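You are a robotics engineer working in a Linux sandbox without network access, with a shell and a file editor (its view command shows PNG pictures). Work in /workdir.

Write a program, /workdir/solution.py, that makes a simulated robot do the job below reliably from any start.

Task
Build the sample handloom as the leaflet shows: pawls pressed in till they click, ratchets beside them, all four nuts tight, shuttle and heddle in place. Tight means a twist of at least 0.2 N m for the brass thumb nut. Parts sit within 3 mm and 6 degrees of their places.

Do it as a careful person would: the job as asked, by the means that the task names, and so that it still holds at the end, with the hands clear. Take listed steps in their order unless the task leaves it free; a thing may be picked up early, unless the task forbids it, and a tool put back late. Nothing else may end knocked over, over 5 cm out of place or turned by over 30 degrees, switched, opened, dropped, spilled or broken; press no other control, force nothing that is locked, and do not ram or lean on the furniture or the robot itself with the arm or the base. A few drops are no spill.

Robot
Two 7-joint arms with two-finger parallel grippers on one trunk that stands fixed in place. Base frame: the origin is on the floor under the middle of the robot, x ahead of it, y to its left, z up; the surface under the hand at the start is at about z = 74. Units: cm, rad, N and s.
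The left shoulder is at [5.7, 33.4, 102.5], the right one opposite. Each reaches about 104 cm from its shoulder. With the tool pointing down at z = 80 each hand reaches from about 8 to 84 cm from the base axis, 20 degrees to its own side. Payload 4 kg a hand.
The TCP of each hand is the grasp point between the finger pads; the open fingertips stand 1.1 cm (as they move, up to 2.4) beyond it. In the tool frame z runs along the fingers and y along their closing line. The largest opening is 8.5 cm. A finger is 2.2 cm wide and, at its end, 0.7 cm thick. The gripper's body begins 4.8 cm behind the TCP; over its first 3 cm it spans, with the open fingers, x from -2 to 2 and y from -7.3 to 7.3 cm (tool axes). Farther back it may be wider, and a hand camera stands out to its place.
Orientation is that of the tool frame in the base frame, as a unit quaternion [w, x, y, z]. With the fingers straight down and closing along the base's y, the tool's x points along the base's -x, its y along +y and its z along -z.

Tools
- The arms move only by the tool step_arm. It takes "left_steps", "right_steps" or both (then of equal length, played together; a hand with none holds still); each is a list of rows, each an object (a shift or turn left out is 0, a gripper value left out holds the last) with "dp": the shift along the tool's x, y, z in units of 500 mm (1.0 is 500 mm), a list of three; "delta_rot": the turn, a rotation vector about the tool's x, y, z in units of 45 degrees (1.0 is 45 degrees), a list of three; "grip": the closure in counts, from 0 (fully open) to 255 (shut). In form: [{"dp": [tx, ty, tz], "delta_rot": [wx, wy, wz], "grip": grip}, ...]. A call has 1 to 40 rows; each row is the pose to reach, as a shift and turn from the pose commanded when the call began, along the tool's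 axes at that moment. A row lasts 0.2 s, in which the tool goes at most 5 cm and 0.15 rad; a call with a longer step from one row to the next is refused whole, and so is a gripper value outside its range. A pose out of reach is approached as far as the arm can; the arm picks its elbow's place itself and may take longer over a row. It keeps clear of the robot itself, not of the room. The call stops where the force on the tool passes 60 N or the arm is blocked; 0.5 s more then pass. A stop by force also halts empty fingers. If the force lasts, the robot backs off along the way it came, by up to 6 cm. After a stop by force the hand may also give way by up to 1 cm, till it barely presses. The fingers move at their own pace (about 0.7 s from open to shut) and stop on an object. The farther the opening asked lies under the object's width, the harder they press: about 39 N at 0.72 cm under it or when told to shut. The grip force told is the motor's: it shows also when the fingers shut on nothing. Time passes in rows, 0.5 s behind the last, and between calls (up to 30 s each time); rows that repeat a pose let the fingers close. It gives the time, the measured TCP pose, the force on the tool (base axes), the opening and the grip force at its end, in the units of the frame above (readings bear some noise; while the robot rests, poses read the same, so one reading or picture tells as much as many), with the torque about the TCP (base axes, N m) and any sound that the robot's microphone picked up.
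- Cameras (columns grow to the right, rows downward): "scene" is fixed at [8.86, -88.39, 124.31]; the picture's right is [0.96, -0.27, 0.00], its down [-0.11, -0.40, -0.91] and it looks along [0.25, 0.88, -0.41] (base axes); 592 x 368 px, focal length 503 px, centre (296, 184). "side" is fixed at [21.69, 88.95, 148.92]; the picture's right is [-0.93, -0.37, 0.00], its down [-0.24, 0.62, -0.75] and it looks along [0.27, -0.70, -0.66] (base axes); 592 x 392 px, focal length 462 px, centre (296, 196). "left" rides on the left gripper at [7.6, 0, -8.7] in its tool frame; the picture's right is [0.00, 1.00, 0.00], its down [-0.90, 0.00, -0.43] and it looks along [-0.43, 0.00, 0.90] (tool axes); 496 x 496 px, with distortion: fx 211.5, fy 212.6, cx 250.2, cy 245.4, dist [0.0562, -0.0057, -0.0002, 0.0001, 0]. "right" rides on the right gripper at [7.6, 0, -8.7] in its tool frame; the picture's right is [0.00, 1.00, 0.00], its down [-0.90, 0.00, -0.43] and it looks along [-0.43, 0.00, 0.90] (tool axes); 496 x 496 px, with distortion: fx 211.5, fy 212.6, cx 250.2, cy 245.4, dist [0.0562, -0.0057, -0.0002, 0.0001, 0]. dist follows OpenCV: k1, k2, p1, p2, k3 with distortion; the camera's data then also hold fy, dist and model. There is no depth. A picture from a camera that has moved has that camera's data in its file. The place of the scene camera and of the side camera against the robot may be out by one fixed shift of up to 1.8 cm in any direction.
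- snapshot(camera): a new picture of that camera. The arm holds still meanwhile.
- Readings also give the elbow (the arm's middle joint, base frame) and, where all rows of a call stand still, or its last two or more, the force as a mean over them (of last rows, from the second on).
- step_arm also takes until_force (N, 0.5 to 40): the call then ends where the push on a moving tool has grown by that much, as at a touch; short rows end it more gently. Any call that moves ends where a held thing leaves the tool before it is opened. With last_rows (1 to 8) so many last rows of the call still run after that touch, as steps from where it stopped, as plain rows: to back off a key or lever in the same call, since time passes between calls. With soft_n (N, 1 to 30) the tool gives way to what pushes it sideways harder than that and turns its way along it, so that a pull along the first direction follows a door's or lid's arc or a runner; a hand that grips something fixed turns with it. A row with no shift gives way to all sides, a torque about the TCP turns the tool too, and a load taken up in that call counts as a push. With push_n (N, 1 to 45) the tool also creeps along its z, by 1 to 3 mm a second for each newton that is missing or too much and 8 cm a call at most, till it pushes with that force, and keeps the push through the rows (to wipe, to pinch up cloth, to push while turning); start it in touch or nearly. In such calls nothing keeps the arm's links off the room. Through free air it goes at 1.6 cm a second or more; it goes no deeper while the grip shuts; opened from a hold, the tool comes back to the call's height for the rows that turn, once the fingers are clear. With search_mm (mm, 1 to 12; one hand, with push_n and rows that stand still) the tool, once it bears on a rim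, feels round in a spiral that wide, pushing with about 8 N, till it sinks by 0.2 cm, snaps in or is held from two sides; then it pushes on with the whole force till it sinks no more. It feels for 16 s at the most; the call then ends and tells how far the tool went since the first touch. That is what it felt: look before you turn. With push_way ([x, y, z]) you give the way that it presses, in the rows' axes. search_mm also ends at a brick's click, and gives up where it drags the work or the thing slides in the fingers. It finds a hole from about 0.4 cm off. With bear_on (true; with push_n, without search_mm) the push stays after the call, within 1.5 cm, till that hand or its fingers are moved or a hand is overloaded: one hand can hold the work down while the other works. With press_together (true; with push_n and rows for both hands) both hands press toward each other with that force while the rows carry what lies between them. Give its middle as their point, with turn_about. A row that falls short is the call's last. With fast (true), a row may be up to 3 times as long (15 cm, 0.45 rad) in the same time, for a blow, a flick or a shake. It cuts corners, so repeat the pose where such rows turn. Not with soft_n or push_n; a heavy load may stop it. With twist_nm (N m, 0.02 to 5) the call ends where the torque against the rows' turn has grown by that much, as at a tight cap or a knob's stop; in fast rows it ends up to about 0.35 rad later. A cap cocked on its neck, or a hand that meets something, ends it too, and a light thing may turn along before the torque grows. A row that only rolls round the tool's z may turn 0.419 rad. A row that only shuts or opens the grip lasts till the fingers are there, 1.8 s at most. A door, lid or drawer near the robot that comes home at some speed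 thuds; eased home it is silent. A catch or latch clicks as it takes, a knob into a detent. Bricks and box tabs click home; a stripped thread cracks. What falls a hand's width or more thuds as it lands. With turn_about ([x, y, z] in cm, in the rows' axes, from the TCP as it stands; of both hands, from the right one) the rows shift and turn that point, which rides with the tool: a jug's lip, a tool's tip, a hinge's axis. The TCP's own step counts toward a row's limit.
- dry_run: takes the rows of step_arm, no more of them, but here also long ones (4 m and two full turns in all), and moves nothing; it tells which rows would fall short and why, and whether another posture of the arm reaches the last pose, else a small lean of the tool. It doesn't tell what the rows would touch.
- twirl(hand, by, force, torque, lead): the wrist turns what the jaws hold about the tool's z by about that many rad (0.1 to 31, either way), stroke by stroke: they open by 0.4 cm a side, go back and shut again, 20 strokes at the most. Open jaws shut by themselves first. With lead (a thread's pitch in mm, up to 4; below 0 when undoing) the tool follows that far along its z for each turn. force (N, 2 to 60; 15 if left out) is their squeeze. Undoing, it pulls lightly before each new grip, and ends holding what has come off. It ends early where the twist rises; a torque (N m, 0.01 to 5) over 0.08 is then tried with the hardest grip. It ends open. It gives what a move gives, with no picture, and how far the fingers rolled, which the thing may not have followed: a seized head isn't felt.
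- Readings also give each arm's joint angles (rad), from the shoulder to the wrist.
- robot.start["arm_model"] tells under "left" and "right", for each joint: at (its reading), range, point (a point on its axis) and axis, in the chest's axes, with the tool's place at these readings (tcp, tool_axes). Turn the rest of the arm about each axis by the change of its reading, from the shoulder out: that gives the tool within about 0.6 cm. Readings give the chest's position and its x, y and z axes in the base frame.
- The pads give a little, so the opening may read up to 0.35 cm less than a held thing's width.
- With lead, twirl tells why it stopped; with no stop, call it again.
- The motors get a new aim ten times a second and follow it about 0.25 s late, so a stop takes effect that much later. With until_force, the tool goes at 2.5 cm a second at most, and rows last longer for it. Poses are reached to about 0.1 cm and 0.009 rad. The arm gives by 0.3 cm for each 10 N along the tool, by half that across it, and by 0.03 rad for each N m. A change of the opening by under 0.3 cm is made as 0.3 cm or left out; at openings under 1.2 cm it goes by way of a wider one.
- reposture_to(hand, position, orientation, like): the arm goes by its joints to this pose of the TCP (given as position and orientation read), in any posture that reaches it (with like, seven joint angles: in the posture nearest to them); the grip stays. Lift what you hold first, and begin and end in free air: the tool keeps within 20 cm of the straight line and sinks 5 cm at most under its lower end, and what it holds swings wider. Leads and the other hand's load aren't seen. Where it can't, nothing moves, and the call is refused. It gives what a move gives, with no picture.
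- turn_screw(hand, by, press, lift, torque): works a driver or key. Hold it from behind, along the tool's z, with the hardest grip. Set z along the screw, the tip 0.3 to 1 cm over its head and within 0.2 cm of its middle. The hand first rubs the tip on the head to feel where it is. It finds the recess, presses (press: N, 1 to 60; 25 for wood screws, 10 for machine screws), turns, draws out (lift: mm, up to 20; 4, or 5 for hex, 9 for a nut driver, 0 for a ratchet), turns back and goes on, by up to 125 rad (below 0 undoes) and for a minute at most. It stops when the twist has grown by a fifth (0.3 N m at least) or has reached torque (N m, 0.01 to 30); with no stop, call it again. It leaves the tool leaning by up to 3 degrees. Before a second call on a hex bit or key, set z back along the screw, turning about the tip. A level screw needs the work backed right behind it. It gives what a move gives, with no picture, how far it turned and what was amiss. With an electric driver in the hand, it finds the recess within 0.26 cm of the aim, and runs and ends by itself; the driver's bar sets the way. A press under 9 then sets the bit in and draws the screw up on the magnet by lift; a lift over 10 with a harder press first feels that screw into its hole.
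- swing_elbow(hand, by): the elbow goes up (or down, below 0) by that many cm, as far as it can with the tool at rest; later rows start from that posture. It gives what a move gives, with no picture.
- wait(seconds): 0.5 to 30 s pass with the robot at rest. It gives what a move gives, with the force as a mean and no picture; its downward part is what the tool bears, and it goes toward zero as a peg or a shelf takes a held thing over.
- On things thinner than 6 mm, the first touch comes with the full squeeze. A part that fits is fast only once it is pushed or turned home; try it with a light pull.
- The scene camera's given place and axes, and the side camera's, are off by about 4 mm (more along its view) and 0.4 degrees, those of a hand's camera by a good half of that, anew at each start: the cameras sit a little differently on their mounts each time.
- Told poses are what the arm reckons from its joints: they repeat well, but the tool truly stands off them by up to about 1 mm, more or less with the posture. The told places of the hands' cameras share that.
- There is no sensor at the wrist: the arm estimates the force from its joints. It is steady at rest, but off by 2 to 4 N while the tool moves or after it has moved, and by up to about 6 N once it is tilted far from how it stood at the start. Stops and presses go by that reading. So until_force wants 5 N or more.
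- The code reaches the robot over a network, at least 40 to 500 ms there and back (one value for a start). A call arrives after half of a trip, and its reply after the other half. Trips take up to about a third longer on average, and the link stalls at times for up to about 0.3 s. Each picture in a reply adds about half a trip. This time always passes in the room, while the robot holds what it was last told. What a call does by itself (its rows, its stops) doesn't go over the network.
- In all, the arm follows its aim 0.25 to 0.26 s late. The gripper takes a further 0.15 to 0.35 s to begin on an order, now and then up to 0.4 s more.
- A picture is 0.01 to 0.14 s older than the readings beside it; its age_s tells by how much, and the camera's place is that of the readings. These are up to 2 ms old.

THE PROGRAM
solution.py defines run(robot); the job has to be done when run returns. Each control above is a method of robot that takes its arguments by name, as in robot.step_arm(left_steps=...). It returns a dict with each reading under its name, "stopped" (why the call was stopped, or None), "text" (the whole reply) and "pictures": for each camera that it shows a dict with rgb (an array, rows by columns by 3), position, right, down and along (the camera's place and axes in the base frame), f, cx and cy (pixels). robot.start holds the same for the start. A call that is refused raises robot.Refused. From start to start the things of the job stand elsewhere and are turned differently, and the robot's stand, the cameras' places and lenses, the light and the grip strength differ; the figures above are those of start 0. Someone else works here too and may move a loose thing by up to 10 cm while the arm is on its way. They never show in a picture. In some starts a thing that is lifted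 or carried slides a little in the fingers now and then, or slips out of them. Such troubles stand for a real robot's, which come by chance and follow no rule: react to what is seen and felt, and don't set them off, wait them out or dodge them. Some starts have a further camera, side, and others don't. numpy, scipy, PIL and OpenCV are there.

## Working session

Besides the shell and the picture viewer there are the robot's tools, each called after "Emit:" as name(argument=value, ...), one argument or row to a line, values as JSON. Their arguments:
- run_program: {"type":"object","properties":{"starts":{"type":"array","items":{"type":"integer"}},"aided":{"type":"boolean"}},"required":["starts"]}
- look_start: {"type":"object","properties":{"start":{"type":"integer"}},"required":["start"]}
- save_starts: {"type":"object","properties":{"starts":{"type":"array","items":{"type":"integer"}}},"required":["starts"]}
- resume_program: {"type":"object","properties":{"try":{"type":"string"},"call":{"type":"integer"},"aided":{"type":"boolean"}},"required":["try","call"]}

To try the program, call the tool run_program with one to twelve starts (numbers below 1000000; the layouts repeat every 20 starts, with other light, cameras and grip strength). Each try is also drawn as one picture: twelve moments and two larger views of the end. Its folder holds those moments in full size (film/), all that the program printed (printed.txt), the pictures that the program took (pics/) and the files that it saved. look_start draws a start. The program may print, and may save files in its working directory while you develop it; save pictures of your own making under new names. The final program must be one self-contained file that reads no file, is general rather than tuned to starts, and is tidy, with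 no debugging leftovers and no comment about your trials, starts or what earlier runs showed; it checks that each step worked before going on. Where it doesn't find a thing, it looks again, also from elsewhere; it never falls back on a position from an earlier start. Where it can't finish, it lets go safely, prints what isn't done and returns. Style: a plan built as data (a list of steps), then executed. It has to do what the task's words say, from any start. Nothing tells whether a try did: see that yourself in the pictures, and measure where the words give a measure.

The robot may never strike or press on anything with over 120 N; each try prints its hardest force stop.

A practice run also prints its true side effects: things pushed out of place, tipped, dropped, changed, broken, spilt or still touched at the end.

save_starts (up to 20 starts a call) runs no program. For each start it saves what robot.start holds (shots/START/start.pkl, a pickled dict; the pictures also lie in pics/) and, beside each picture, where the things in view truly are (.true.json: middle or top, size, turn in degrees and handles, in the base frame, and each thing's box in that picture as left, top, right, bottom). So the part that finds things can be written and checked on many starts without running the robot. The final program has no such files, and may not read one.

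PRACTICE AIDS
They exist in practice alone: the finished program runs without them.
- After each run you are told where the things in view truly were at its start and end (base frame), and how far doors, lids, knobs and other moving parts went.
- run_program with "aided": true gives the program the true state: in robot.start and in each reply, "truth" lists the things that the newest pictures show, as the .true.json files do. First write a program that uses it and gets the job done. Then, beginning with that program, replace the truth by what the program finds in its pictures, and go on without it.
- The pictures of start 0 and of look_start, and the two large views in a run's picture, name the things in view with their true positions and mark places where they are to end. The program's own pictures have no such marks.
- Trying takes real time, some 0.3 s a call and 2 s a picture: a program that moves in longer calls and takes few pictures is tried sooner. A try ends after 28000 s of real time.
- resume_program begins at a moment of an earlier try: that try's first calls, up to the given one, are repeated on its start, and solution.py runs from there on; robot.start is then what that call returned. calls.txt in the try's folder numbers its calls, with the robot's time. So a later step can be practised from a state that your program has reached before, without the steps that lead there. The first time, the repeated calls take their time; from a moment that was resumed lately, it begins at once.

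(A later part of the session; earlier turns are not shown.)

Emit:
run_program(
  starts=[20,21,22,23,30,32,34,39],
)

```text
start 20: the program ran to its end; ended at 1680 s after 569 calls; force stops 0; side effects: none; picture: runs/018_start20/film.png
truly, at the start (base frame, cm): loom cheek middle [44.5, 25.0, 77.3], turned -90.0 degrees; heddle block middle [29.3, 27.7, 77.5], turned -28.0 degrees; loom cheek middle [48.0, 30.3, 77.3], turned 88.0 degrees; heddle block middle [64.8, 47.9, 75.0], turned 69.0 degrees; warp beam middle [41.2, -13.9, 77.2], turned -90.0 degrees; cloth beam middle [41.2, -21.6, 77.2], turned -90.0 degrees; bearing block middle [28.3, 39.8, 75.5], turned 81.0 degrees; bearing block middle [28.5, 46.1, 75.5], turned -89.0 degrees; bearing block middle [45.5, 41.0, 75.5], turned -90.0 degrees; bearing block middle [25.9, 34.3, 75.5], turned 76.0 degrees; rigid heddle middle [44.5, 35.5, 79.2], turned 0.0 degrees; orange stick shuttle middle [44.5, -28.5, 76.2], turned 0.0 degrees; ratchet pawl middle [27.5, 0.5, 78.0], turned -90.0 degrees; ratchet pawl middle [27.5, -5.5, 78.0], turned -90.0 degrees; brass thumb nut middle [32.3, -34.1, 75.6], turned 168.0 degrees; brass thumb nut middle [40.9, -37.4, 75.6], turned -172.0 degrees
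truly, at the end (base frame, cm): loom cheek middle [45.8, 19.4, 78.9], turned -92.0 degrees; heddle block middle [30.8, 28.6, 77.5], turned -28.0 degrees; loom cheek middle [45.0, -3.6, 78.9], turned 88.0 degrees; heddle block middle [64.8, 47.9, 75.0], turned 69.0 degrees; warp beam middle [55.3, 6.0, 81.1], turned 178.0 degrees; cloth beam middle [35.4, 6.7, 81.1], turned 178.0 degrees; bearing block middle [36.1, -3.1, 82.1], turned 86.0 degrees; bearing block middle [54.8, 19.1, 82.1], turned -92.0 degrees; bearing block middle [37.0, 19.9, 82.4], turned 84.0 degrees; bearing block middle [53.9, -3.8, 82.1], turned -92.0 degrees; rigid heddle middle [46.0, 36.3, 79.2], turned 0.0 degrees; orange stick shuttle middle [45.7, -27.7, 76.2], turned 0.0 degrees; ratchet pawl middle [51.9, -6.4, 78.3], turned -93.0 degrees; ratchet pawl middle [37.8, -5.9, 78.3], turned -3.0 degrees; brass thumb nut middle [52.2, -3.9, 83.6], turned 168.0 degrees; brass thumb nut middle [38.7, 19.7, 83.8], turned 159.0 degrees
 [33.38 -33.13 75.55 15.71 1.2 0] 0.75
move back right nut right True 0.59 [33.42 -33.12 77.66 45.71 1.04 -179.4] [52.13 -3.78 85.69 58.02 0 -180] (0 0 0) 3.96
    [v148 c530]
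  take right [33.38 -33.13 75.55 -134.28 -1.47 179.27] by [0 0 0 0 0.43 -0.13] 0.79 0.82 59
  held 2.65 [0.07 0 0.06 0 0.29 0]
    [v149 c537]
  in hand ([-0.01 0 0 0 0 0] 0.60) ([-0.29 0 0.47 0 -3.92 0] 0.64) 47
  base [45.26 7.97 76.38 -1.95] by [-0.08 0 0.03] 0.60 653
  lowered [0.05 -0.01 -0.5 0.15 0.15 0.21] [0.3 -0.8 1.3]
  twirled 0.19 [51.98 -3.82 86.06 -162.05 0.15 -179.51] [0.5 -0.8 0.2] time_s: 1342.1 | fingers rolled: 16.406 | strokes: 6
  twirled 0.39 [52.02 -3.83 85.86 -162.39 -0.24 -179.92] [-0.3 0.6 1.6] time_s: 1401.8 | fingers rolled: 12.566 | strokes: 5
  twirled 0.50 [52.05 -3.87 85.75 -78.8 -0.19 179.41] [-0.5 -1 1.1] time_s: 1454.7 | fingers rolled: 8.552 | strokes: 5 | stopped: the twist at the wrist rose to the torque asked for
    [v150 c545]
  base [45.28 8 76.38 -2.06] by [0.02 0.03 -0.1] 0.64 791
  confirm [0.03 -0.03 0.02 0 -1.1 -0.23] 0.76 69
back right nut: done
time 1456.00 cpu 92.27
== state13 at call 545
    [v151 c547]
    [v152 c549]
examined thumb nut [47.2 -39.05 74.73 0 0 0] 0.88 2
move front right nut right True 0.86 [47.2 -39.05 77.44 -60 0 -180] [37.68 -3.24 86.29 -62.06 0 -180] (0 0 0) 3.96
    [v153 c551]
  take right [47.21 -39.05 74.74 120 0 180] by [0 0 -0.01 0 0 0] 0.80 0.69 71
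  held 2.72 [0.03 0 0.03 0 0.02 0]
    [v154 c558]
  in hand ([0.01 0 0 0 0 0] 0.57) ([0.06 0 0.43 0 -7.49 0] 0.66) 55
  base [45.33 7.99 76.38 -2.23] by [0.04 0 -0.18] 0.63 880
  lowered [0 -0.02 -0.58 0.03 0.26 0.28] [0.8 -1.8 -0.1]
  twirled 0.20 [37.72 -3.28 86.71 -172.66 0.28 179.21] [0.3 -0.8 0.4] time_s: 1542.0 | fingers rolled: 14.486 | strokes: 6
  twirled 0.34 [37.66 -3.29 86.57 -173.12 0.38 179.45] [1.1 -1 1.4] time_s: 1601.8 | fingers rolled: 12.566 | strokes: 5
  twirled 0.17 [37.69 -3.31 86.74 -28.23 0.75 -178.42] [-0.5 -0.8 1.5] time_s: 1669.0 | fingers rolled: 10.996 | strokes: 5 | stopped: the grip shut on nothing
  twirled 0.14 [37.69 -3.31 86.77 -28.23 0.75 -178.42] [-0.6 -1 1.5] time_s: 1671.2 | fingers rolled: 0.0 | strokes: 0 | stopped: the jaws are shut, and hold nothing
    [v155 c567]
  base [45.34 8.01 76.38 -2.16] by [0.01 0.02 0.08] 0.68 1015
  confirm [-0.01 0.02 0 0 0.84 -0.62] 0.73 62
Stopped: the front right nut is in its place, but did not go home. Not done: front right nut, left heddle block, right heddle block, shuttle, heddle.

start 21: the program ran to its end; ended at 2231 s after 732 calls; force stops 0; side effects: none; picture: runs/018_start21/film.png
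truly, at the start (base frame, cm): loom cheek middle [43.8, 16.2, 77.3], turned -88.0 degrees; heddle block middle [54.7, 33.7, 77.7], turned -143.0 degrees; loom cheek middle [44.5, 20.2, 77.3], turned -90.0 degrees; heddle block middle [61.1, 30.8, 76.7], turned -169.0 degrees; warp beam middle [41.1, -23.9, 77.2], turned -90.0 degrees; cloth beam middle [41.1, -31.6, 77.2], turned -90.0 degrees; bearing block middle [27.3, 20.8, 75.5], turned 104.0 degrees; bearing block middle [32.3, 36.6, 75.5], turned -19.0 degrees; bearing block middle [45.4, 29.9, 75.5], turned 80.0 degrees; bearing block middle [26.1, 30.2, 75.5], turned -128.0 degrees; rigid heddle middle [44.5, 25.5, 79.2], turned 0.0 degrees; orange stick shuttle middle [44.5, -38.5, 76.2], turned 0.0 degrees; ratchet pawl middle [27.5, -9.5, 78.0], turned -90.0 degrees; ratchet pawl middle [27.5, -15.5, 78.0], turned -90.0 degrees; brass thumb nut middle [32.5, -49.3, 75.1], turned -15.0 degrees; brass thumb nut middle [39.0, -48.3, 75.6], turned -118.0 degrees
truly, at the end (base frame, cm): loom cheek middle [46.4, 8.4, 78.9], turned -87.0 degrees; heddle block middle [47.7, -14.5, 82.9], turned -87.0 degrees; loom cheek middle [47.7, -14.5, 78.9], turned -87.0 degrees; heddle block middle [46.4, 8.5, 82.9], turned 93.0 degrees; warp beam middle [57.2, -4.1, 81.1], turned -177.0 degrees; cloth beam middle [37.2, -5.2, 81.1], turned -177.0 degrees; bearing block middle [37.5, 7.9, 82.1], turned 94.0 degrees; bearing block middle [55.3, 9.0, 82.1], turned -84.0 degrees; bearing block middle [38.8, -15.1, 82.1], turned 94.0 degrees; bearing block middle [56.7, -14.0, 82.1], turned -87.0 degrees; rigid heddle middle [47.0, -3.0, 86.6], turned -87.0 degrees; orange stick shuttle middle [43.2, -5.6, 81.4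], turned -87.0 degrees; ratchet pawl middle [54.9, -16.7, 78.3], turned -87.0 degrees; ratchet pawl middle [40.8, -17.5, 78.3], turned -87.0 degrees; brass thumb nut middle [54.9, -14.1, 83.6], turned -58.0 degrees; brass thumb nut middle [53.6, 8.9, 83.6], turned -125.0 degrees
4.47 77.56 127.12 -0.01 0] 0.68
move right heddle block left True 0.31 [55.9 34.47 80.37 -142.88 0 179.99] [47.78 -14.52 85.6 -86.63 0 -180] (0 0 1.10) 5.00
    [v182 c674]
  take left [55.9 34.47 77.55 127.12 0 0] by [0 0 -0.01 0 0 0] 0.69 0.68 90
  held 3.61 [0 -0.07 0.04 0 0 -0.22]
    [v183 c681]
  in hand ([0.01 0 0 -0.01 -0.02 0.01] 0.61) ([0.01 0 0.04 0 -0.26 0] 0.63) 65
  base [47.07 -3.02 76.39 3.5] by [-0.03 0.03 0.14] 0.57 870
  lowered [-0.03 -0.02 0.96 0.15 0.24 0.01] [0.6 1.4 -0.9]
  searched [-0.03 -0.05 -0.03 0.07 -0.24 -0.16] time_s: 2123.3 | the left tool went since the first touch: [0.04, 0.02, -1.02] | stopped in row 3 (left hand): it sank and bears again, or is held fro
    [v184 c688]
  base [47.07 -3 76.39 3.42] by [0 0.02 -0.09] 0.58 859
  confirm [-0.03 -0.08 -0.03 -0.39 0.83 -0.41] 0.82 90
right heddle block: done
time 2125.90 cpu 211.70
== state16 at call 688
    [v185 c692]
    [v186 c694]
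examined shuttle [44.4 -37.85 76.21 90.67 4.57 0.18] 0.65 2
move shuttle right True 0.51 [44.41 -37.7 78.05 -179.34 -0.18 -175.43] [43.28 -3.23 82.89 93.42 0 180] (0 0 0) 4.00
    [v187 c696]
  take right [44.43 -37.85 76.2 -89.33 -4.79 0.09] by [0 0.03 0 -0.01 -0.22 0.26] 0.66 0.66 168
  held 2.58 [0 -0.02 0 0 0 -0.12]
    [v188 c703]
  in hand ([0 0 0 -0.02 -0.01 0] 0.73) ([0.01 0 -0.07 -0.02 -0.46 0] 0.73) 123
  base [47.1 -2.96 76.39 3.37] by [0.03 0.04 -0.05] 0.66 484
  lowered [0.03 -0.01 0.38 -0.11 -0.18 0.37] [-0.5 0.5 1.1]
  searched [0.18 0.26 0.17 0.05 0.56 -0.02] time_s: 2177.5 | the right tool went since the first touch: [-0.16, -0.27, -0.18]
    [v189 c710]
  base [47.1 -2.95 76.39 3.39] by [0.01 0.01 0.02] 0.65 681
  confirm [0.13 0 0.08 -0.04 0.13 0.24] 0.67 165
shuttle: done
time 2180.50 cpu 212.72
== state17 at call 710
    [v190 c714]
    [v191 c716]
examined heddle [45.84 26.23 79.03 -89.15 0.02 -0.02] 0.71 2
move heddle left True 0.45 [45.85 26.23 84.48 -179.15 -0.02 179.98] [47.1 -2.95 92.04 93.39 0 180] (0 0 3.70) 2.60
    [v192 c718]
  take left [45.86 26.2 79.1 -89.15 0.02 -0.02] by [0.03 0.01 0.07 0 0 0] 0.64 0.41 84
  held 1.22 [0 0.06 0.01 0 0 0.2]
    [v193 c725]
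  in hand ([0 0.01 0 0.11 0 0.04] 0.88) ([0 0.01 0 0.11 0 0.04] 0.88) 49
  base [47.08 -3.01 76.39 3.35] by [-0.03 -0.06 -0.04] 0.56 1100
  lowered [0 -0.02 -0.07 -0.06 -0.12 0.12] [-0.4 0.6 1]
    [v194 c731]
  base [47.1 -3.01 76.39 3.37] by [0.03 0 0.02] 0.56 1080
  confirm [0.02 -0.03 0.01 -0.06 0.34 -0.85] 0.93 84
heddle: done
time 2222.60 cpu 214.02

start 22: the program ran to its end; ended at 370 s after 197 calls; force stops 0; side effects: none; picture: runs/018_start22/film.png
truly, at the start (base frame, cm): loom cheek middle [64.5, 25.0, 77.3], turned -90.0 degrees; heddle block middle [74.2, 43.5, 77.7], turned -122.0 degrees; loom cheek middle [64.5, 30.2, 77.3], turned -90.0 degrees; heddle block middle [84.0, 40.3, 76.7], turned 43.0 degrees; warp beam middle [61.2, -13.9, 77.2], turned -90.0 degrees; cloth beam middle [61.2, -21.6, 77.2], turned -90.0 degrees; bearing block middle [54.7, 41.1, 75.5], turned -148.0 degrees; bearing block middle [50.1, 50.4, 75.3], turned 63.0 degrees; bearing block middle [47.6, 44.2, 75.5], turned 118.0 degrees; bearing block middle [65.5, 46.5, 75.5], turned -90.0 degrees; rigid heddle middle [64.5, 35.5, 79.2], turned 0.0 degrees; orange stick shuttle middle [64.5, -28.5, 76.2], turned 0.0 degrees; ratchet pawl middle [47.5, 0.5, 78.0], turned -90.0 degrees; ratchet pawl middle [47.5, -5.5, 78.0], turned -90.0 degrees; brass thumb nut middle [50.5, -36.1, 75.6], turned 164.0 degrees; brass thumb nut middle [55.0, -40.2, 74.8], turned 169.0 degrees
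truly, at the end (base frame, cm): loom cheek middle [60.3, 16.9, 78.9], turned -92.0 degrees; heddle block middle [73.8, 42.5, 77.7], turned -123.0 degrees; loom cheek middle [59.6, -6.1, 78.9], turned -92.0 degrees; heddle block middle [84.0, 40.3, 76.7], turned 43.0 degrees; warp beam middle [69.9, 3.5, 81.1], turned 178.0 degrees; cloth beam middle [50.3, 4.3, 81.5], turned 174.0 degrees; bearing block middle [54.2, 40.8, 75.5], turned -151.0 degrees; bearing block middle [50.0, 50.4, 75.2], turned 62.0 degrees; bearing block middle [47.3, 44.2, 75.5], turned 116.0 degrees; bearing block middle [65.3, 45.8, 75.5], turned -92.0 degrees; rigid heddle middle [63.8, 34.9, 79.2], turned -2.0 degrees; orange stick shuttle middle [61.3, -29.1, 76.2], turned -2.0 degrees; ratchet pawl middle [66.5, -8.9, 78.3], turned -92.0 degrees; ratchet pawl middle [52.4, -8.4, 78.3], turned -92.0 degrees; brass thumb nut middle [47.1, -36.1, 75.6], turned 162.0 degrees; brass thumb nut middle [55.0, -40.2, 74.8], turned 170.0 degrees
30.13 77.26 -0.06 0.02 0.01] 0.84 2
move right cheek left True 1.82 [64.5 29.83 79.77 179.94 -0.02 169.99] [61.81 -5.66 81.43 -179.69 0 180] (0 0 1.50) 3.40
    [v045 c143]
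  take left [64.5 30.12 77.24 179.89 -0.02 -0.01] by [0 0.01 -0.02 -0.04 0 0] 0.83 0.82 273
  held 2.00 [0.01 0 -0.01 0 -0.24 0.05]
    [v046 c150]
  in hand ([-0.01 0 0 -0.04 0.01 -0.01] 0.75) ([-0.02 0 -0.03 -0.02 0.02 0] 0.76) 155
  base [61.81 5.91 76.4 0.31] by [0.06 0.07 0] 0.82 357
  lowered [-0.07 0.04 6.32 0.19 0.2 0.04] [0.2 -0.3 0.2]
  searched [-0.01 0.06 -0.13 0.19 1.81 -0.07] time_s: 275.6 | the left tool went since the first touch: [-0.12, -0.03, -6.43] | stopped in row 3 (left hand): it sank and bears again, or is held fr
    [v047 c157]
  base [61.77 5.89 76.4 0.18] by [-0.04 -0.02 -0.12] 0.73 299
  confirm [-0.07 0.03 -0.06 0.28 0.01 -0.09] 0.84 191
right cheek: done
time 278.60 cpu 20.05
== state04 at call 157
    [v048 c159]
    [v049 c161]
examined warp beam [59.58 -13.95 77.21 89.83 0 0] 0.75 2
move warp beam left True 1.37 [61.58 -13.7 78.66 179.83 0 -170] [71.53 3.92 82.57 90.18 0 170] (0 -2 0) 4.45
    [v050 c163]
  take left [59.58 -13.96 77.22 -90.14 -10 -180] by [0.01 0 -0.01 -0.03 0 0] 0.74 0.71 165
  held 3.08 [0 0 0 0 0 0.02]
    [v051 c170]
  in hand ([0 0 0 -0.1 0.01 0] 0.69) ([-0.11 -0.01 0.1 -0.04 1.27 0] 0.79) 86
  base [61.71 5.9 76.4 0.35] by [-0.07 0 0.16] 0.73 166
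  lowered [-0.04 -0.03 -0.05 0.25 -0.15 -0.01] [1.2 0.5 1.5]
    [v052 c176]
  base [61.72 5.91 76.4 0.47] by [0.01 0.02 0.13] 0.72 296
  confirm [-0.01 -0.12 -0.07 0.3 0 -0.58] 0.74 163
warp beam: done
time 311.10 cpu 21.03
== state05 at call 176
    [v053 c181]
    [v054 c184]
examined cloth beam [59.61 -21.61 77.2 89.81 0 -0.01] 0.78 2
move cloth beam right True 0.49 [61.61 -21.61 78.67 179.81 0.01 180] [51.74 3.83 82.59 90.47 0 -180] (0 -2 0) 4.45
    [v055 c186]
  take right [59.63 -21.62 77.22 -90.18 0 -180] by [0.01 -0.02 -0.02 -0.01 0 0] 0.78 0.76 165
  held 3.04 [0 -0.03 -0.04 0 0 -0.11]
    [v056 c193]
  in hand ([0 0 0 -0.06 -0.02 0] 0.36) ([-0.03 0.01 0.11 0.03 -3.86 0] 0.61) 83
  base [61.29 5.31 76.4 -0.58] by [-0.44 -0.59 -1.05] 0.34 350
cloth beam: the loom is not where it was
Stopped: there is no room to put down the cloth beam. Not done: cloth beam, back left bearing block, front left bearing block, back right bearing block, front right bearing block, back left nut, front left nut, back right nut, front right nut, left heddle block, right heddle block, shuttle, heddle.

start 23: the program ran to its end; ended at 2196 s after 742 calls; force stops 0; side effects: none; picture: runs/018_start23/film.png
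truly, at the start (base frame, cm): loom cheek middle [49.5, 20.0, 77.3], turned -90.0 degrees; heddle block middle [57.7, 38.8, 77.6], turned -126.0 degrees; loom cheek middle [49.5, 25.2, 77.3], turned -90.0 degrees; heddle block middle [65.6, 43.4, 76.7], turned -19.0 degrees; warp beam middle [46.1, -18.9, 77.2], turned -90.0 degrees; cloth beam middle [46.1, -26.6, 77.2], turned -90.0 degrees; bearing block middle [32.5, 40.9, 75.5], turned -83.0 degrees; bearing block middle [40.7, 41.8, 75.5], turned 123.0 degrees; bearing block middle [36.1, 34.5, 75.5], turned -114.0 degrees; bearing block middle [49.2, 41.1, 75.5], turned 9.0 degrees; rigid heddle middle [49.5, 30.5, 79.2], turned 0.0 degrees; orange stick shuttle middle [49.5, -33.5, 76.2], turned 0.0 degrees; ratchet pawl middle [32.5, -4.5, 78.0], turned -90.0 degrees; ratchet pawl middle [32.5, -10.5, 78.0], turned -90.0 degrees; brass thumb nut middle [37.0, -44.6, 74.9], turned -71.0 degrees; brass thumb nut middle [49.2, -44.9, 75.3], turned 4.0 degrees
truly, at the end (base frame, cm): loom cheek middle [51.2, 10.2, 78.9], turned -76.0 degrees; heddle block middle [56.8, -12.1, 82.9], turned -76.0 degrees; loom cheek middle [56.9, -12.1, 78.9], turned -75.0 degrees; heddle block middle [51.1, 10.3, 82.9], turned 104.0 degrees; warp beam middle [64.1, 0.1, 81.1], turned -166.0 degrees; cloth beam middle [44.7, -5.0, 81.1], turned -166.0 degrees; bearing block middle [65.5, -9.7, 82.1], turned -74.0 degrees; bearing block middle [42.5, 8.0, 82.1], turned 106.0 degrees; bearing block middle [48.4, -14.3, 82.1], turned 103.0 degrees; bearing block middle [59.7, 12.5, 82.1], turned -73.0 degrees; rigid heddle middle [54.0, -0.8, 86.6], turned -76.0 degrees; orange stick shuttle middle [50.9, -4.9, 79.8],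 turned -76.0 degrees; ratchet pawl middle [64.4, -12.8, 78.3], turned -75.0 degrees; ratchet pawl middle [50.8, -16.3, 78.3], turned -75.0 degrees; brass thumb nut middle [63.9, -10.2, 83.6], turned -99.0 degrees; brass thumb nut middle [50.0, -13.9, 83.6], turned -17.0 degrees
c688]
    [v185 c690]
examined shuttle [49.6 -32.97 76.61 88.61 -24.36 2.36] 0.59 2
    [v186 c693]
examined shuttle [49.72 -32.85 76.45 90.68 -10.62 0.11] 0.62 3
move shuttle right True 0.61 [49.73 -33.2 78.27 0.7 0.1 -169.38] [50.16 -1.78 82.9 -75.06 0 180] (0 0 0) 4.00
    [v187 c695]
  take right [49.7 -32.86 76.46 90.65 -11.16 0.15] by [0 0.02 0.01 -0.03 -0.54 0.04] 0.63 0.65 164
  held 2.51 [0 -0.02 0 0 0 -0.02]
    [v188 c702]
  in hand ([0 0 0 -0.05 0.01 -0.01] 0.47) ([-0.39 -0.03 0.39 -0.04 -0.98 0] 0.67) 126
  base [53.96 -0.77 76.39 14.69] by [0.13 -0.01 -0.24] 0.65 502
  lowered [0.08 0.01 0.5 0.05 -0.36 -0.07] [-1 0.4 1]
  searched [-0.37 -0.24 0.57 1.29 -0.96 0.25] time_s: 2099.2 | the right tool went since the first touch: [-0.4, -0.39, 0.09]
    [v189 c708]
  in hand ([0 0 0 -0.06 0.01 0] 0.57) ([-0.18 -0.01 -0.1 -0.01 -0.33 0] 0.59) 126
  base [53.98 -0.78 76.39 14.71] by [0.01 -0.01 0.02] 0.67 503
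  lowered [0.08 0.01 0.53 -0.07 0.04 0.06] [-0.6 0.9 0.9]
  searched [-0.25 -1.22 -1.39 -1.02 -0.82 -8.46] time_s: 2124.0 | the right tool went since the first touch: [-0.09, -0.95, -1.91] | stopped in row 3 (right hand): it sank and bears again, or is held
    [v190 c715]
  base [53.94 -0.79 76.39 14.76] by [-0.04 -0.01 0.05] 0.60 768
  confirm [-0.01 -0.07 0.01 0.39 -0.33 -0.79] 0.45 157
    [v191 c717]
  base [53.93 -0.78 76.39 14.7] by [-0.01 0.02 -0.06] 0.64 1976
  confirm [0.01 0 0.05 -0.44 -0.02 -1.5] 0.47 328
shuttle: done
time 2130.40 cpu 118.42
== state17 at call 717
    [v192 c721]
    [v193 c723]
examined heddle [49.46 31.06 77.09 90.67 1.3 0.55] 0.59 2
    [v194 c725]
examined heddle [50.78 30.8 79.18 90.85 4.58 0.06] 0.61 3
move heddle left True 0.65 [50.78 31.24 84.61 0.85 0.06 175.42] [53.93 -0.78 92.04 -75.3 0 180] (0 0 3.70) 2.60
    [v195 c727]
  take left [50.76 30.8 79.18 90.8 4.56 0.1] by [-0.01 0.02 0 -0.05 -0.02 0.04] 0.62 0.72 84
  held 1.25 [0 0 0.07 0 0 -0.04]
    [v196 c734]
  in hand ([0 0 0 -0.07 0 0.01] 0.88) ([0.16 0 -0.2 -0.03 -1.61 0] 0.88) 47
  base [53.92 -0.8 76.39 14.85] by [-0.02 -0.01 0.15] 0.56 1268
  lowered [0.12 -0.09 3.48 -0.24 0.19 -0.34] [0.2 0 1.3]
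  searched [-0.09 -0.1 0.04 -0.25 -0.69 0.77] time_s: 2183.1 | the left tool went since the first touch: [-0.19, -0.17, -3.4] | stopped in row 3 (left hand): it sank and bears again, or is held fr
    [v197 c741]
  base [53.92 -0.8 76.39 14.86] by [0 0 0] 0.55 1260
  confirm [-0.01 0.11 0.04 -0.23 -0.22 -0.3] 0.88 84
heddle: done
time 2186.00 cpu 121.11

start 30: the program ran to its end; ended at 779 s after 271 calls; force stops 0; side effects: none; picture: runs/018_start30/film.png
truly, at the start (base frame, cm): loom cheek middle [60.6, 20.5, 77.3], turned -94.0 degrees; heddle block middle [70.0, 33.6, 77.5], turned -91.0 degrees; loom cheek middle [64.5, 25.2, 77.3], turned -90.0 degrees; heddle block middle [80.9, 41.0, 76.7], turned -75.0 degrees; warp beam middle [61.2, -18.9, 77.2], turned -90.0 degrees; cloth beam middle [61.2, -26.6, 77.2], turned -90.0 degrees; bearing block middle [55.7, 39.0, 75.5], turned -171.0 degrees; bearing block middle [45.8, 34.1, 75.5], turned -69.0 degrees; bearing block middle [66.2, 38.0, 75.5], turned 92.0 degrees; bearing block middle [65.5, 41.5, 75.5], turned -90.0 degrees; rigid heddle middle [64.5, 30.5, 79.2], turned 0.0 degrees; orange stick shuttle middle [64.5, -33.5, 76.2], turned 0.0 degrees; ratchet pawl middle [47.5, -4.5, 78.0], turned -90.0 degrees; ratchet pawl middle [47.5, -10.5, 78.0], turned -90.0 degrees; brass thumb nut middle [53.7, -45.4, 74.8], turned 59.0 degrees; brass thumb nut middle [64.0, -44.2, 75.2], turned 17.0 degrees
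truly, at the end (base frame, cm): loom cheek middle [59.3, 20.1, 77.3], turned -96.0 degrees; heddle block middle [68.9, 33.0, 77.5], turned -92.0 degrees; loom cheek middle [63.1, 13.6, 78.9], turned -90.0 degrees; heddle block middle [80.9, 41.0, 76.7], turned -75.0 degrees; warp beam middle [59.1, -19.3, 77.2], turned -91.0 degrees; cloth beam middle [59.0, -27.0, 77.2], turned -91.0 degrees; bearing block middle [54.7, 38.7, 75.5], turned -172.0 degrees; bearing block middle [44.7, 34.0, 75.5], turned -70.0 degrees; bearing block middle [65.2, 37.6, 75.5], turned 91.0 degrees; bearing block middle [64.6, 41.0, 75.5], turned -91.0 degrees; rigid heddle middle [63.4, 30.0, 79.2], turned -1.0 degrees; orange stick shuttle middle [62.2, -33.9, 76.2], turned -1.0 degrees; ratchet pawl middle [55.8, -11.9, 78.3], turned -91.0 degrees; ratchet pawl middle [69.9, -12.1, 78.3], turned -90.0 degrees; brass thumb nut middle [53.7, -45.4, 74.8], turned 59.0 degrees; brass thumb nut middle [64.0, -45.1, 75.3], turned 2.0 degrees
ht cheek: no hand can take the cheek as it lies
    [v050 c172]
    [v051 c174]
    [v052 c176]
  base [62.92 1.95 76.4 -0.79] by [0.06 -0.02 -0.04] 0.77 2073
    [v053 c179]
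    [v054 c181]
examined cheek [60.47 19.87 77.15 -5.66 -0.56 -179.78] 0.72 2
right cheek: no hand can take the cheek as it lies
    [v055 c184]
    [v056 c186]
    [v057 c188]
  base [62.88 1.94 76.4 -0.77] by [-0.04 -0.01 0.01] 0.79 2256
    [v058 c190]
    [v059 c192]
examined cheek [60.58 19.87 77.14 -5.64 -0.47 -178.72] 0.72 2
right cheek: no hand can take the cheek as it lies
    [v060 c195]
    [v061 c198]
    [v062 c200]
  base [62.88 1.94 76.4 -0.79] by [0 0.01 -0.02] 0.79 2274
    [v063 c202]
    [v064 c204]
examined cheek [60.63 19.85 77.15 -5.65 -0.1 -178.97] 0.72 2
right cheek: no hand can take the cheek as it lies
    [v065 c208]
    [v066 c210]
    [v067 c212]
  base [62.9 1.94 76.4 -0.76] by [0.01 0 0.03] 0.79 2273
    [v068 c214]
    [v069 c216]
examined cheek [60.57 19.9 77.15 -5.65 -0.52 -179.02] 0.72 2
right cheek: no hand can take the cheek as it lies
    [v070 c219]
    [v071 c222]
    [v072 c224]
  base [62.89 1.92 76.39 -0.75] by [-0.01 -0.03 0.01] 0.79 2280
    [v073 c226]
    [v074 c228]
examined cheek [60.65 19.89 77.2 -5.66 -0.33 -179.05] 0.71 2
right cheek: no hand can take the cheek as it lies
    [v075 c231]
    [v076 c233]
    [v077 c235]
  base [62.89 1.95 76.39 -0.76] by [0 0.03 0] 0.79 2263
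    [v078 c237]
    [v079 c239]
examined cheek [60.63 19.88 77.25 -5.67 -0.46 -179.25] 0.70 2
right cheek: no hand can take the cheek as it lies
    [v080 c242]
    [v081 c244]
    [v082 c246]
  base [62.89 1.96 76.39 -0.78] by [0 0.01 -0.02] 0.78 2277
    [v083 c248]
    [v084 c250]
examined cheek [60.61 19.86 77.2 -5.67 -0.37 -179.3] 0.70 2
right cheek: no hand can take the cheek as it lies
    [v085 c254]
    [v086 c256]
    [v087 c258]
  base [62.91 1.97 76.39 -0.79] by [0.02 0.01 -0.01] 0.78 2291
    [v088 c260]
    [v089 c262]
examined cheek [60.61 19.89 77.14 -5.65 -0.27 -178.77] 0.72 2
right cheek: no hand can take the cheek as it lies
    [v090 c265]
    [v091 c267]
    [v092 c269]
  base [62.89 1.95 76.39 -0.76] by [-0.01 -0.01 0.04] 0.78 2272
Stopped: the right cheek could not be put in. Not done: right cheek, warp beam, cloth beam, back left bearing block, front left bearing block, back right bearing block, front right bearing block, back left nut, front left nut, back right nut, front right nut, left heddle block, right heddle block, shuttle, heddle.

start 32: the program ran to its end; ended at 362 s after 195 calls; force stops 0; side effects: none; picture: runs/018_start32/film.png
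truly, at the start (base frame, cm): loom cheek middle [59.5, 20.0, 77.3], turned -90.0 degrees; heddle block middle [69.5, 36.0, 77.7], turned 90.0 degrees; loom cheek middle [59.5, 25.2, 77.3], turned -90.0 degrees; heddle block middle [78.7, 44.0, 75.0], turned -97.0 degrees; warp beam middle [56.2, -18.9, 77.2], turned -90.0 degrees; cloth beam middle [56.2, -26.6, 77.2], turned -90.0 degrees; bearing block middle [42.7, 31.2, 75.5], turned -66.0 degrees; bearing block middle [46.1, 44.8, 75.4], turned -26.0 degrees; bearing block middle [43.1, 37.9, 75.5], turned -110.0 degrees; bearing block middle [41.4, 25.8, 75.5], turned -88.0 degrees; rigid heddle middle [59.5, 30.5, 79.2], turned 0.0 degrees; orange stick shuttle middle [59.5, -33.5, 76.2], turned 0.0 degrees; ratchet pawl middle [42.5, -4.5, 78.0], turned -90.0 degrees; ratchet pawl middle [42.5, -10.5, 78.0], turned -90.0 degrees; brass thumb nut middle [48.6, -41.2, 75.6], turned -145.0 degrees; brass thumb nut middle [58.7, -41.7, 75.6], turned -157.0 degrees
truly, at the end (base frame, cm): loom cheek middle [57.8, 13.3, 78.9], turned -92.0 degrees; heddle block middle [69.2, 35.1, 77.7], turned 88.0 degrees; loom cheek middle [57.0, -9.7, 78.9], turned -92.0 degrees; heddle block middle [78.7, 44.0, 75.0], turned -97.0 degrees; warp beam middle [67.4, 0.0, 81.1], turned 178.0 degrees; cloth beam middle [47.4, 0.6, 81.1], turned 178.0 degrees; bearing block middle [42.2, 31.4, 75.5], turned -68.0 degrees; bearing block middle [46.1, 44.9, 75.4], turned -29.0 degrees; bearing block middle [42.9, 38.1, 75.5], turned -112.0 degrees; bearing block middle [40.7, 26.1, 75.5], turned -91.0 degrees; rigid heddle middle [59.0, 30.0, 79.2], turned -2.0 degrees; orange stick shuttle middle [56.4, -34.0, 76.2],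 turned -2.0 degrees; ratchet pawl middle [64.0, -12.6, 78.3], turned -92.0 degrees; ratchet pawl middle [49.9, -12.0, 78.3], turned -92.0 degrees; brass thumb nut middle [45.3, -41.2, 75.6], turned -147.0 degrees; brass thumb nut middle [55.3, -42.1, 75.6], turned -159.0 degrees
133
    [v041 c135]
    [v042 c137]
examined cheek [59.71 25.14 77.26 0.04 0 0.04] 0.89 2
move right cheek left True 1.81 [59.71 24.84 79.76 -179.96 0 169.96] [59.64 -9.3 81.43 179.83 0 180] (0 0 1.50) 3.40
    [v043 c139]
  take left [59.71 25.14 77.22 -179.97 0 -0.04] by [0 0 -0.03 -0.01 0 0] 0.86 0.81 232
  held 2.00 [0.04 0 0.04 0 -0.35 0.05]
    [v044 c146]
  in hand ([-0.02 -0.01 0 -0.05 0.02 -0.06] 0.65) ([-0.03 -0.01 -0.07 -0.02 -0.37 -0.01] 0.77) 156
  base [59.64 2.25 76.4 -0.21] by [-0.04 0.05 -0.04] 0.81 357
  lowered [-0.06 0.04 -0.04 -0.12 0.02 0.38] [0.7 1 1.7]
    [v045 c152]
  base [59.67 2.21 76.4 -0.24] by [0.03 -0.04 -0.03] 0.72 267
  confirm [-0.01 0.02 -0.1 -0.1 -0.11 0.42] 0.81 191
right cheek: done
time 253.40 cpu 22.79
== state04 at call 152
    [v046 c156]
    [v047 c158]
examined warp beam [54.88 -18.94 77.23 90.04 0 0.04] 0.76 2
move warp beam left True 1.23 [56.88 -18.68 78.67 -179.96 -0.04 -170] [69.4 0.17 82.57 89.76 0 170] (0 -2 0) 4.45
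    [v048 c160]
  take left [54.9 -18.95 77.21 -89.94 -10 179.96] by [0.01 -0.01 0.02 -0.01 0 0] 0.77 0.76 167
  held 3.08 [0 0.04 -0.02 0 0 0.17]
    [v049 c167]
  in hand ([0 0 0 0 -0.01 0] 0.63) ([-0.04 -0.01 0.08 0.01 0.17 0] 0.75) 96
  base [59.65 2.23 76.4 -0.16] by [-0.02 0.02 0.08] 0.72 173
  lowered [-0.13 -0.01 -0.66 0.35 -0.39 -0.13] [0.3 0.8 -0.1]
  searched [0.37 0.15 -0.11 -0.61 -1.61 0.52] time_s: 302.6 | the left tool went since the first touch: [-0.43, 0.2, -0.05]
    [v050 c174]
  base [59.34 2.29 76.4 0.4] by [-0.3 0.06 0.56] 0.71 282
  confirm [0.02 -0.02 0.02 0.16 0 -0.08] 0.70 151
warp beam: done
time 305.90 cpu 23.83
== state05 at call 174
    [v051 c179]
    [v052 c181]
examined cloth beam [54.8 -26.61 77.15 90.28 0 0.01] 0.80 2
move cloth beam right True 0.49 [56.8 -26.61 78.62 -179.72 -0.01 180] [49.36 0.22 82.59 90.4 0 -180] (0 -2 0) 4.45
    [v053 c183]
  take right [54.81 -26.61 77.17 -89.69 0 179.99] by [0 -0.01 -0.02 -0.03 0 0] 0.78 0.73 158
  held 3.04 [0 0.01 -0.03 0 0 0.11]
    [v054 c190]
  in hand ([0 0 0 0.03 -0.01 0] 0.28) ([0.56 0.02 0.08 0 -5.22 0] 0.82) 82
  base [59.68 1.65 76.4 -0.51] by [0.33 -0.64 -0.91] 0.32 269
cloth beam: the loom is not where it was
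Stopped: there is no room to put down the cloth beam. Not done: cloth beam, back left bearing block, front left bearing block, back right bearing block, front right bearing block, back left nut, front left nut, back right nut, front right nut, left heddle block, right heddle block, shuttle, heddle.

start 34: the program ran to its end; ended at 203 s after 125 calls; force stops 0; side effects: none; picture: runs/018_start34/film.png
truly, at the start (base frame, cm): loom cheek middle [49.5, 20.0, 77.3], turned -90.0 degrees; heddle block middle [42.4, 35.4, 77.5], turned -115.0 degrees; loom cheek middle [59.6, 26.8, 77.3], turned -93.0 degrees; heddle block middle [67.9, 37.7, 76.7], turned 124.0 degrees; warp beam middle [46.2, -18.9, 77.2], turned -90.0 degrees; cloth beam middle [46.2, -26.6, 77.2], turned -90.0 degrees; bearing block middle [31.9, 37.1, 75.5], turned 36.0 degrees; bearing block middle [28.8, 17.6, 75.5], turned 83.0 degrees; bearing block middle [52.8, 35.2, 75.5], turned -136.0 degrees; bearing block middle [30.9, 29.7, 75.5], turned -34.0 degrees; rigid heddle middle [49.5, 30.5, 79.2], turned 0.0 degrees; orange stick shuttle middle [49.5, -33.5, 76.2], turned 0.0 degrees; ratchet pawl middle [32.5, -4.5, 78.0], turned -90.0 degrees; ratchet pawl middle [32.5, -10.5, 78.0], turned -90.0 degrees; brass thumb nut middle [41.8, -42.3, 75.6], turned 0.0 degrees; brass thumb nut middle [48.1, -38.6, 75.6], turned -17.0 degrees
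truly, at the end (base frame, cm): loom cheek middle [49.5, 20.0, 77.3], turned -90.0 degrees; heddle block middle [42.4, 35.4, 77.5], turned -115.0 degrees; loom cheek middle [59.6, 26.8, 77.3], turned -93.0 degrees; heddle block middle [67.9, 37.7, 76.7], turned 124.0 degrees; warp beam middle [46.2, -18.9, 77.2], turned -90.0 degrees; cloth beam middle [46.2, -26.6, 77.2], turned -90.0 degrees; bearing block middle [32.0, 37.1, 75.5], turned 36.0 degrees; bearing block middle [28.8, 17.6, 75.5], turned 83.0 degrees; bearing block middle [52.8, 35.2, 75.5], turned -136.0 degrees; bearing block middle [31.0, 29.7, 75.5], turned -34.0 degrees; rigid heddle middle [49.5, 30.5, 79.2], turned 0.0 degrees; orange stick shuttle middle [49.5, -33.5, 76.2], turned 0.0 degrees; ratchet pawl middle [56.8, -14.4, 76.5], turned 90.0 degrees; ratchet pawl middle [32.5, -10.5, 78.0], turned -90.0 degrees; brass thumb nut middle [41.8, -42.3, 75.6], turned 0.0 degrees; brass thumb nut middle [48.1, -38.6, 75.6], turned -17.0 degrees
 0.68
found thumb nut [62.93 -41.15 75.41 0 -0.01 0] 0.66
    [v015 c35]
    [v016 c37]
    [v017 c39]
    [v018 c41]
calibrated left [49.67 2.25 76.37 0.68 -0.01 0] [0.07 -0.01 -0.05 -0.25 0.11 -0.11] 0.77
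    [v019 c43]
    [v020 c45]
    [v021 c47]
    [v022 c50]
    [v023 c52]
    [v024 c54]
    [v025 c56]
found cheek [49.38 20.16 77.26 0.67 -0.03 -0.02] 0.76
found cheek [59.66 27.06 77.24 -2.46 0.03 -0.01] 0.68
found bearing block [31.65 37.13 75.31 126.17 0 0] 0.69
found bearing block [30.82 29.72 75.47 56.37 0 0] 0.71
found bearing block [28.61 17.61 75.29 173.6 0 0.01] 0.74
found heddle block [42.27 35.48 77.38 154.91 0.01 0.01] 0.58
found bearing block [52.75 35.35 75.29 -44.72 0 0] 0.73
found heddle block [67.78 38.09 76.5 34.43 0.01 0.01] 0.59
    [v026 c58]
    [v027 c60]
    [v028 c62]
    [v029 c64]
    [v030 c66]
    [v031 c68]
    [v032 c70]
    [v033 c74]
    [v034 c76]
    [v035 c78]
    [v036 c80]
    [v037 c82]
    [v038 c84]
    [v039 c86]
    [v040 c89]
found heddle [49.32 30.66 78.96 -89.5 -0.06 0.01] 0.61
== state00 at call 89
    [v041 c91]
    [v042 c93]
examined pawl [32.42 -4.34 77.79 -92.33 -0.08 -0.77] 0.78 2
move back pawl right True 0.08 [32.46 -4.34 81.04 87.67 0.08 -179.23] [56.59 -11.67 81.55 90.22 0 -180] (0 0 1.70) 2.60
    [v043 c95]
  take right [32.42 -4.34 77.76 87.82 0.08 0.77] by [0 -0.01 -0.03 0.15 0 0] 0.79 0.72 38
  held 1.20 [-0.04 0 0.05 0 0.15 0]
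    [v044 c102]
  in hand ([0 0 0 0 0 -0.01] 0.53) ([-0.01 0 0.22 0 0.32 0] 0.77) 21
  base [49.47 2.49 76.4 0.32] by [0 0.04 0.11] 0.69 233
  lowered [0.09 -0.02 0.68 0.08 -0.17 -0.16] [0.4 -0.8 1.1]
  searched [-0.06 -0.13 0.59 1.63 -0.73 -0.9] time_s: 175.7 | the right tool went since the first touch: [0.07, -0.18, -0.1]
    [v045 c108]
  in hand ([0 0 0 0 0 0] 0.33) ([-0.09 0 0.24 0 -8.94 0] 0.63) 15
  base [49.61 2.42 76.4 0.63] by [0.14 -0.07 0.31] 0.69 240
  lowered [0.02 0.01 0.37 0.34 0.01 -0.08] [-0.1 1 0.9]
  clicked False [-0.01 0.02 0.37 90.34 0.01 -0.08]
  clicked False
    [v046 c122]
  base [49.63 2.44 76.4 0.65] by [0.02 0.02 0.02] 0.67 206
  confirm [0.01 -0.03 0 -0.37 -0.06 0.54] 0.63 41
Stopped: the back pawl is in its place, but did not go home. Not done: back pawl, front pawl, left cheek, right cheek, warp beam, cloth beam, back left bearing block, front left bearing block, back right bearing block, front right bearing block, back left nut, front left nut, back right nut, front right nut, left heddle block, right heddle block, shuttle, heddle.

start 39: the program ran to its end; ended at 702 s after 334 calls; force stops 0; side effects: none; picture: runs/018_start39/film.png
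truly, at the start (base frame, cm): loom cheek middle [44.5, 15.0, 77.3], turned -90.0 degrees; heddle block middle [60.7, 37.6, 75.2], turned -143.0 degrees; loom cheek middle [44.5, 20.2, 77.3], turned -90.0 degrees; heddle block middle [63.9, 35.0, 76.7], turned 114.0 degrees; warp beam middle [41.2, -23.9, 77.2], turned -90.0 degrees; cloth beam middle [41.2, -31.6, 77.2], turned -90.0 degrees; bearing block middle [30.8, 31.4, 75.5], turned 120.0 degrees; bearing block middle [39.1, 40.9, 75.1], turned -103.0 degrees; bearing block middle [39.7, 31.4, 75.5], turned 179.0 degrees; bearing block middle [27.0, 13.1, 75.5], turned -59.0 degrees; rigid heddle middle [44.5, 25.5, 79.2], turned 0.0 degrees; orange stick shuttle middle [44.5, -38.5, 76.2], turned 0.0 degrees; ratchet pawl middle [27.5, -9.5, 78.0], turned -90.0 degrees; ratchet pawl middle [27.5, -15.5, 78.0], turned -90.0 degrees; brass thumb nut middle [32.0, -49.4, 74.9], turned 26.0 degrees; brass thumb nut middle [43.3, -48.3, 75.6], turned 177.0 degrees
truly, at the end (base frame, cm): loom cheek middle [46.3, 11.2, 78.9], turned -91.0 degrees; heddle block middle [63.4, 39.0, 75.2], turned -164.0 degrees; loom cheek middle [46.7, 23.0, 77.3], turned -92.0 degrees; heddle block middle [63.9, 35.0, 76.7], turned 114.0 degrees; warp beam middle [41.7, -20.9, 77.2], turned -92.0 degrees; cloth beam middle [41.4, -28.6, 77.2], turned -92.0 degrees; bearing block middle [33.4, 34.7, 75.5], turned 117.0 degrees; bearing block middle [39.6, 43.3, 75.0], turned 83.0 degrees; bearing block middle [42.3, 34.4, 75.5], turned 176.0 degrees; bearing block middle [28.9, 16.6, 75.5], turned -61.0 degrees; rigid heddle middle [46.9, 28.3, 79.2], turned -2.0 degrees; orange stick shuttle middle [44.5, -35.6, 76.2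], turned -2.0 degrees; ratchet pawl middle [52.9, -14.5, 78.3], turned -91.0 degrees; ratchet pawl middle [38.8, -14.2, 78.3], turned -92.0 degrees; brass thumb nut middle [31.6, -48.9, 74.8], turned 45.0 degrees; brass thumb nut middle [42.9, -45.4, 75.6], turned 175.0 degrees
5 2
right cheek: no hand can take the cheek as it lies
    [v063 c196]
    [v064 c198]
    [v065 c200]
  base [46.43 -0.19 76.4 -1.11] by [0.03 -0.02 0.04] 0.67 1855
    [v066 c205]
    [v067 c207]
examined cheek [46.91 23.06 77.3 177.72 0.03 -0.03] 0.81 2
right cheek: no hand can take the cheek as it lies
    [v068 c213]
    [v069 c215]
    [v070 c217]
  base [46.4 -0.18 76.4 -1.09] by [-0.03 0.01 0.02] 0.67 1847
    [v071 c222]
    [v072 c224]
examined cheek [46.9 23.03 77.27 177.74 0.01 -0.02] 0.83 2
right cheek: no hand can take the cheek as it lies
    [v073 c230]
    [v074 c233]
    [v075 c235]
  base [46.41 -0.21 76.4 -1.14] by [0.01 -0.03 -0.05] 0.69 1860
    [v076 c240]
    [v077 c242]
examined cheek [46.92 23.05 77.31 177.73 0.04 -0.02] 0.80 2
right cheek: no hand can take the cheek as it lies
    [v078 c248]
    [v079 c250]
    [v080 c252]
  base [46.41 -0.18 76.4 -1.12] by [0 0.03 0.03] 0.68 1857
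    [v081 c257]
    [v082 c259]
examined cheek [46.9 23.03 77.27 177.73 0.01 -0.01] 0.82 2
right cheek: no hand can take the cheek as it lies
    [v083 c265]
    [v084 c267]
    [v085 c269]
  base [46.4 -0.18 76.4 -1.09] by [-0.01 0 0.03] 0.68 1855
    [v086 c274]
    [v087 c276]
examined cheek [46.91 23.03 77.3 177.71 0.03 -0.02] 0.81 2
right cheek: no hand can take the cheek as it lies
    [v088 c281]
    [v089 c283]
    [v090 c286]
  base [46.42 -0.19 76.4 -1.11] by [0.02 -0.01 -0.01] 0.68 1856
    [v091 c289]
    [v092 c291]
examined cheek [46.9 23.03 77.28 177.73 0.02 -0.03] 0.81 2
right cheek: no hand can take the cheek as it lies
    [v093 c295]
    [v094 c298]
    [v095 c301]
  base [46.41 -0.16 76.4 -1.11] by [-0.01 0.02 -0.01] 0.68 1855
    [v096 c305]
    [v097 c307]
examined cheek [46.9 23.03 77.28 177.7 0.03 -0.02] 0.82 2
right cheek: no hand can take the cheek as it lies
    [v098 c312]
    [v099 c314]
    [v100 c316]
  base [46.42 -0.17 76.4 -1.14] by [0.01 -0.01 -0.02] 0.69 1855
    [v101 c320]
    [v102 c322]
examined cheek [46.9 23.05 77.29 177.71 0.03 -0.02] 0.82 2
right cheek: no hand can take the cheek as it lies
    [v103 c328]
    [v104 c330]
    [v105 c332]
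  base [46.4 -0.15 76.4 -1.13] by [-0.02 0.02 0.01] 0.69 1855
Stopped: the right cheek could not be put in. Not done: right cheek, warp beam, cloth beam, back left bearing block, front left bearing block, back right bearing block, front right bearing block, back left nut, front left nut, back right nut, front right nut, left heddle block, right heddle block, shuttle, heddle.
```

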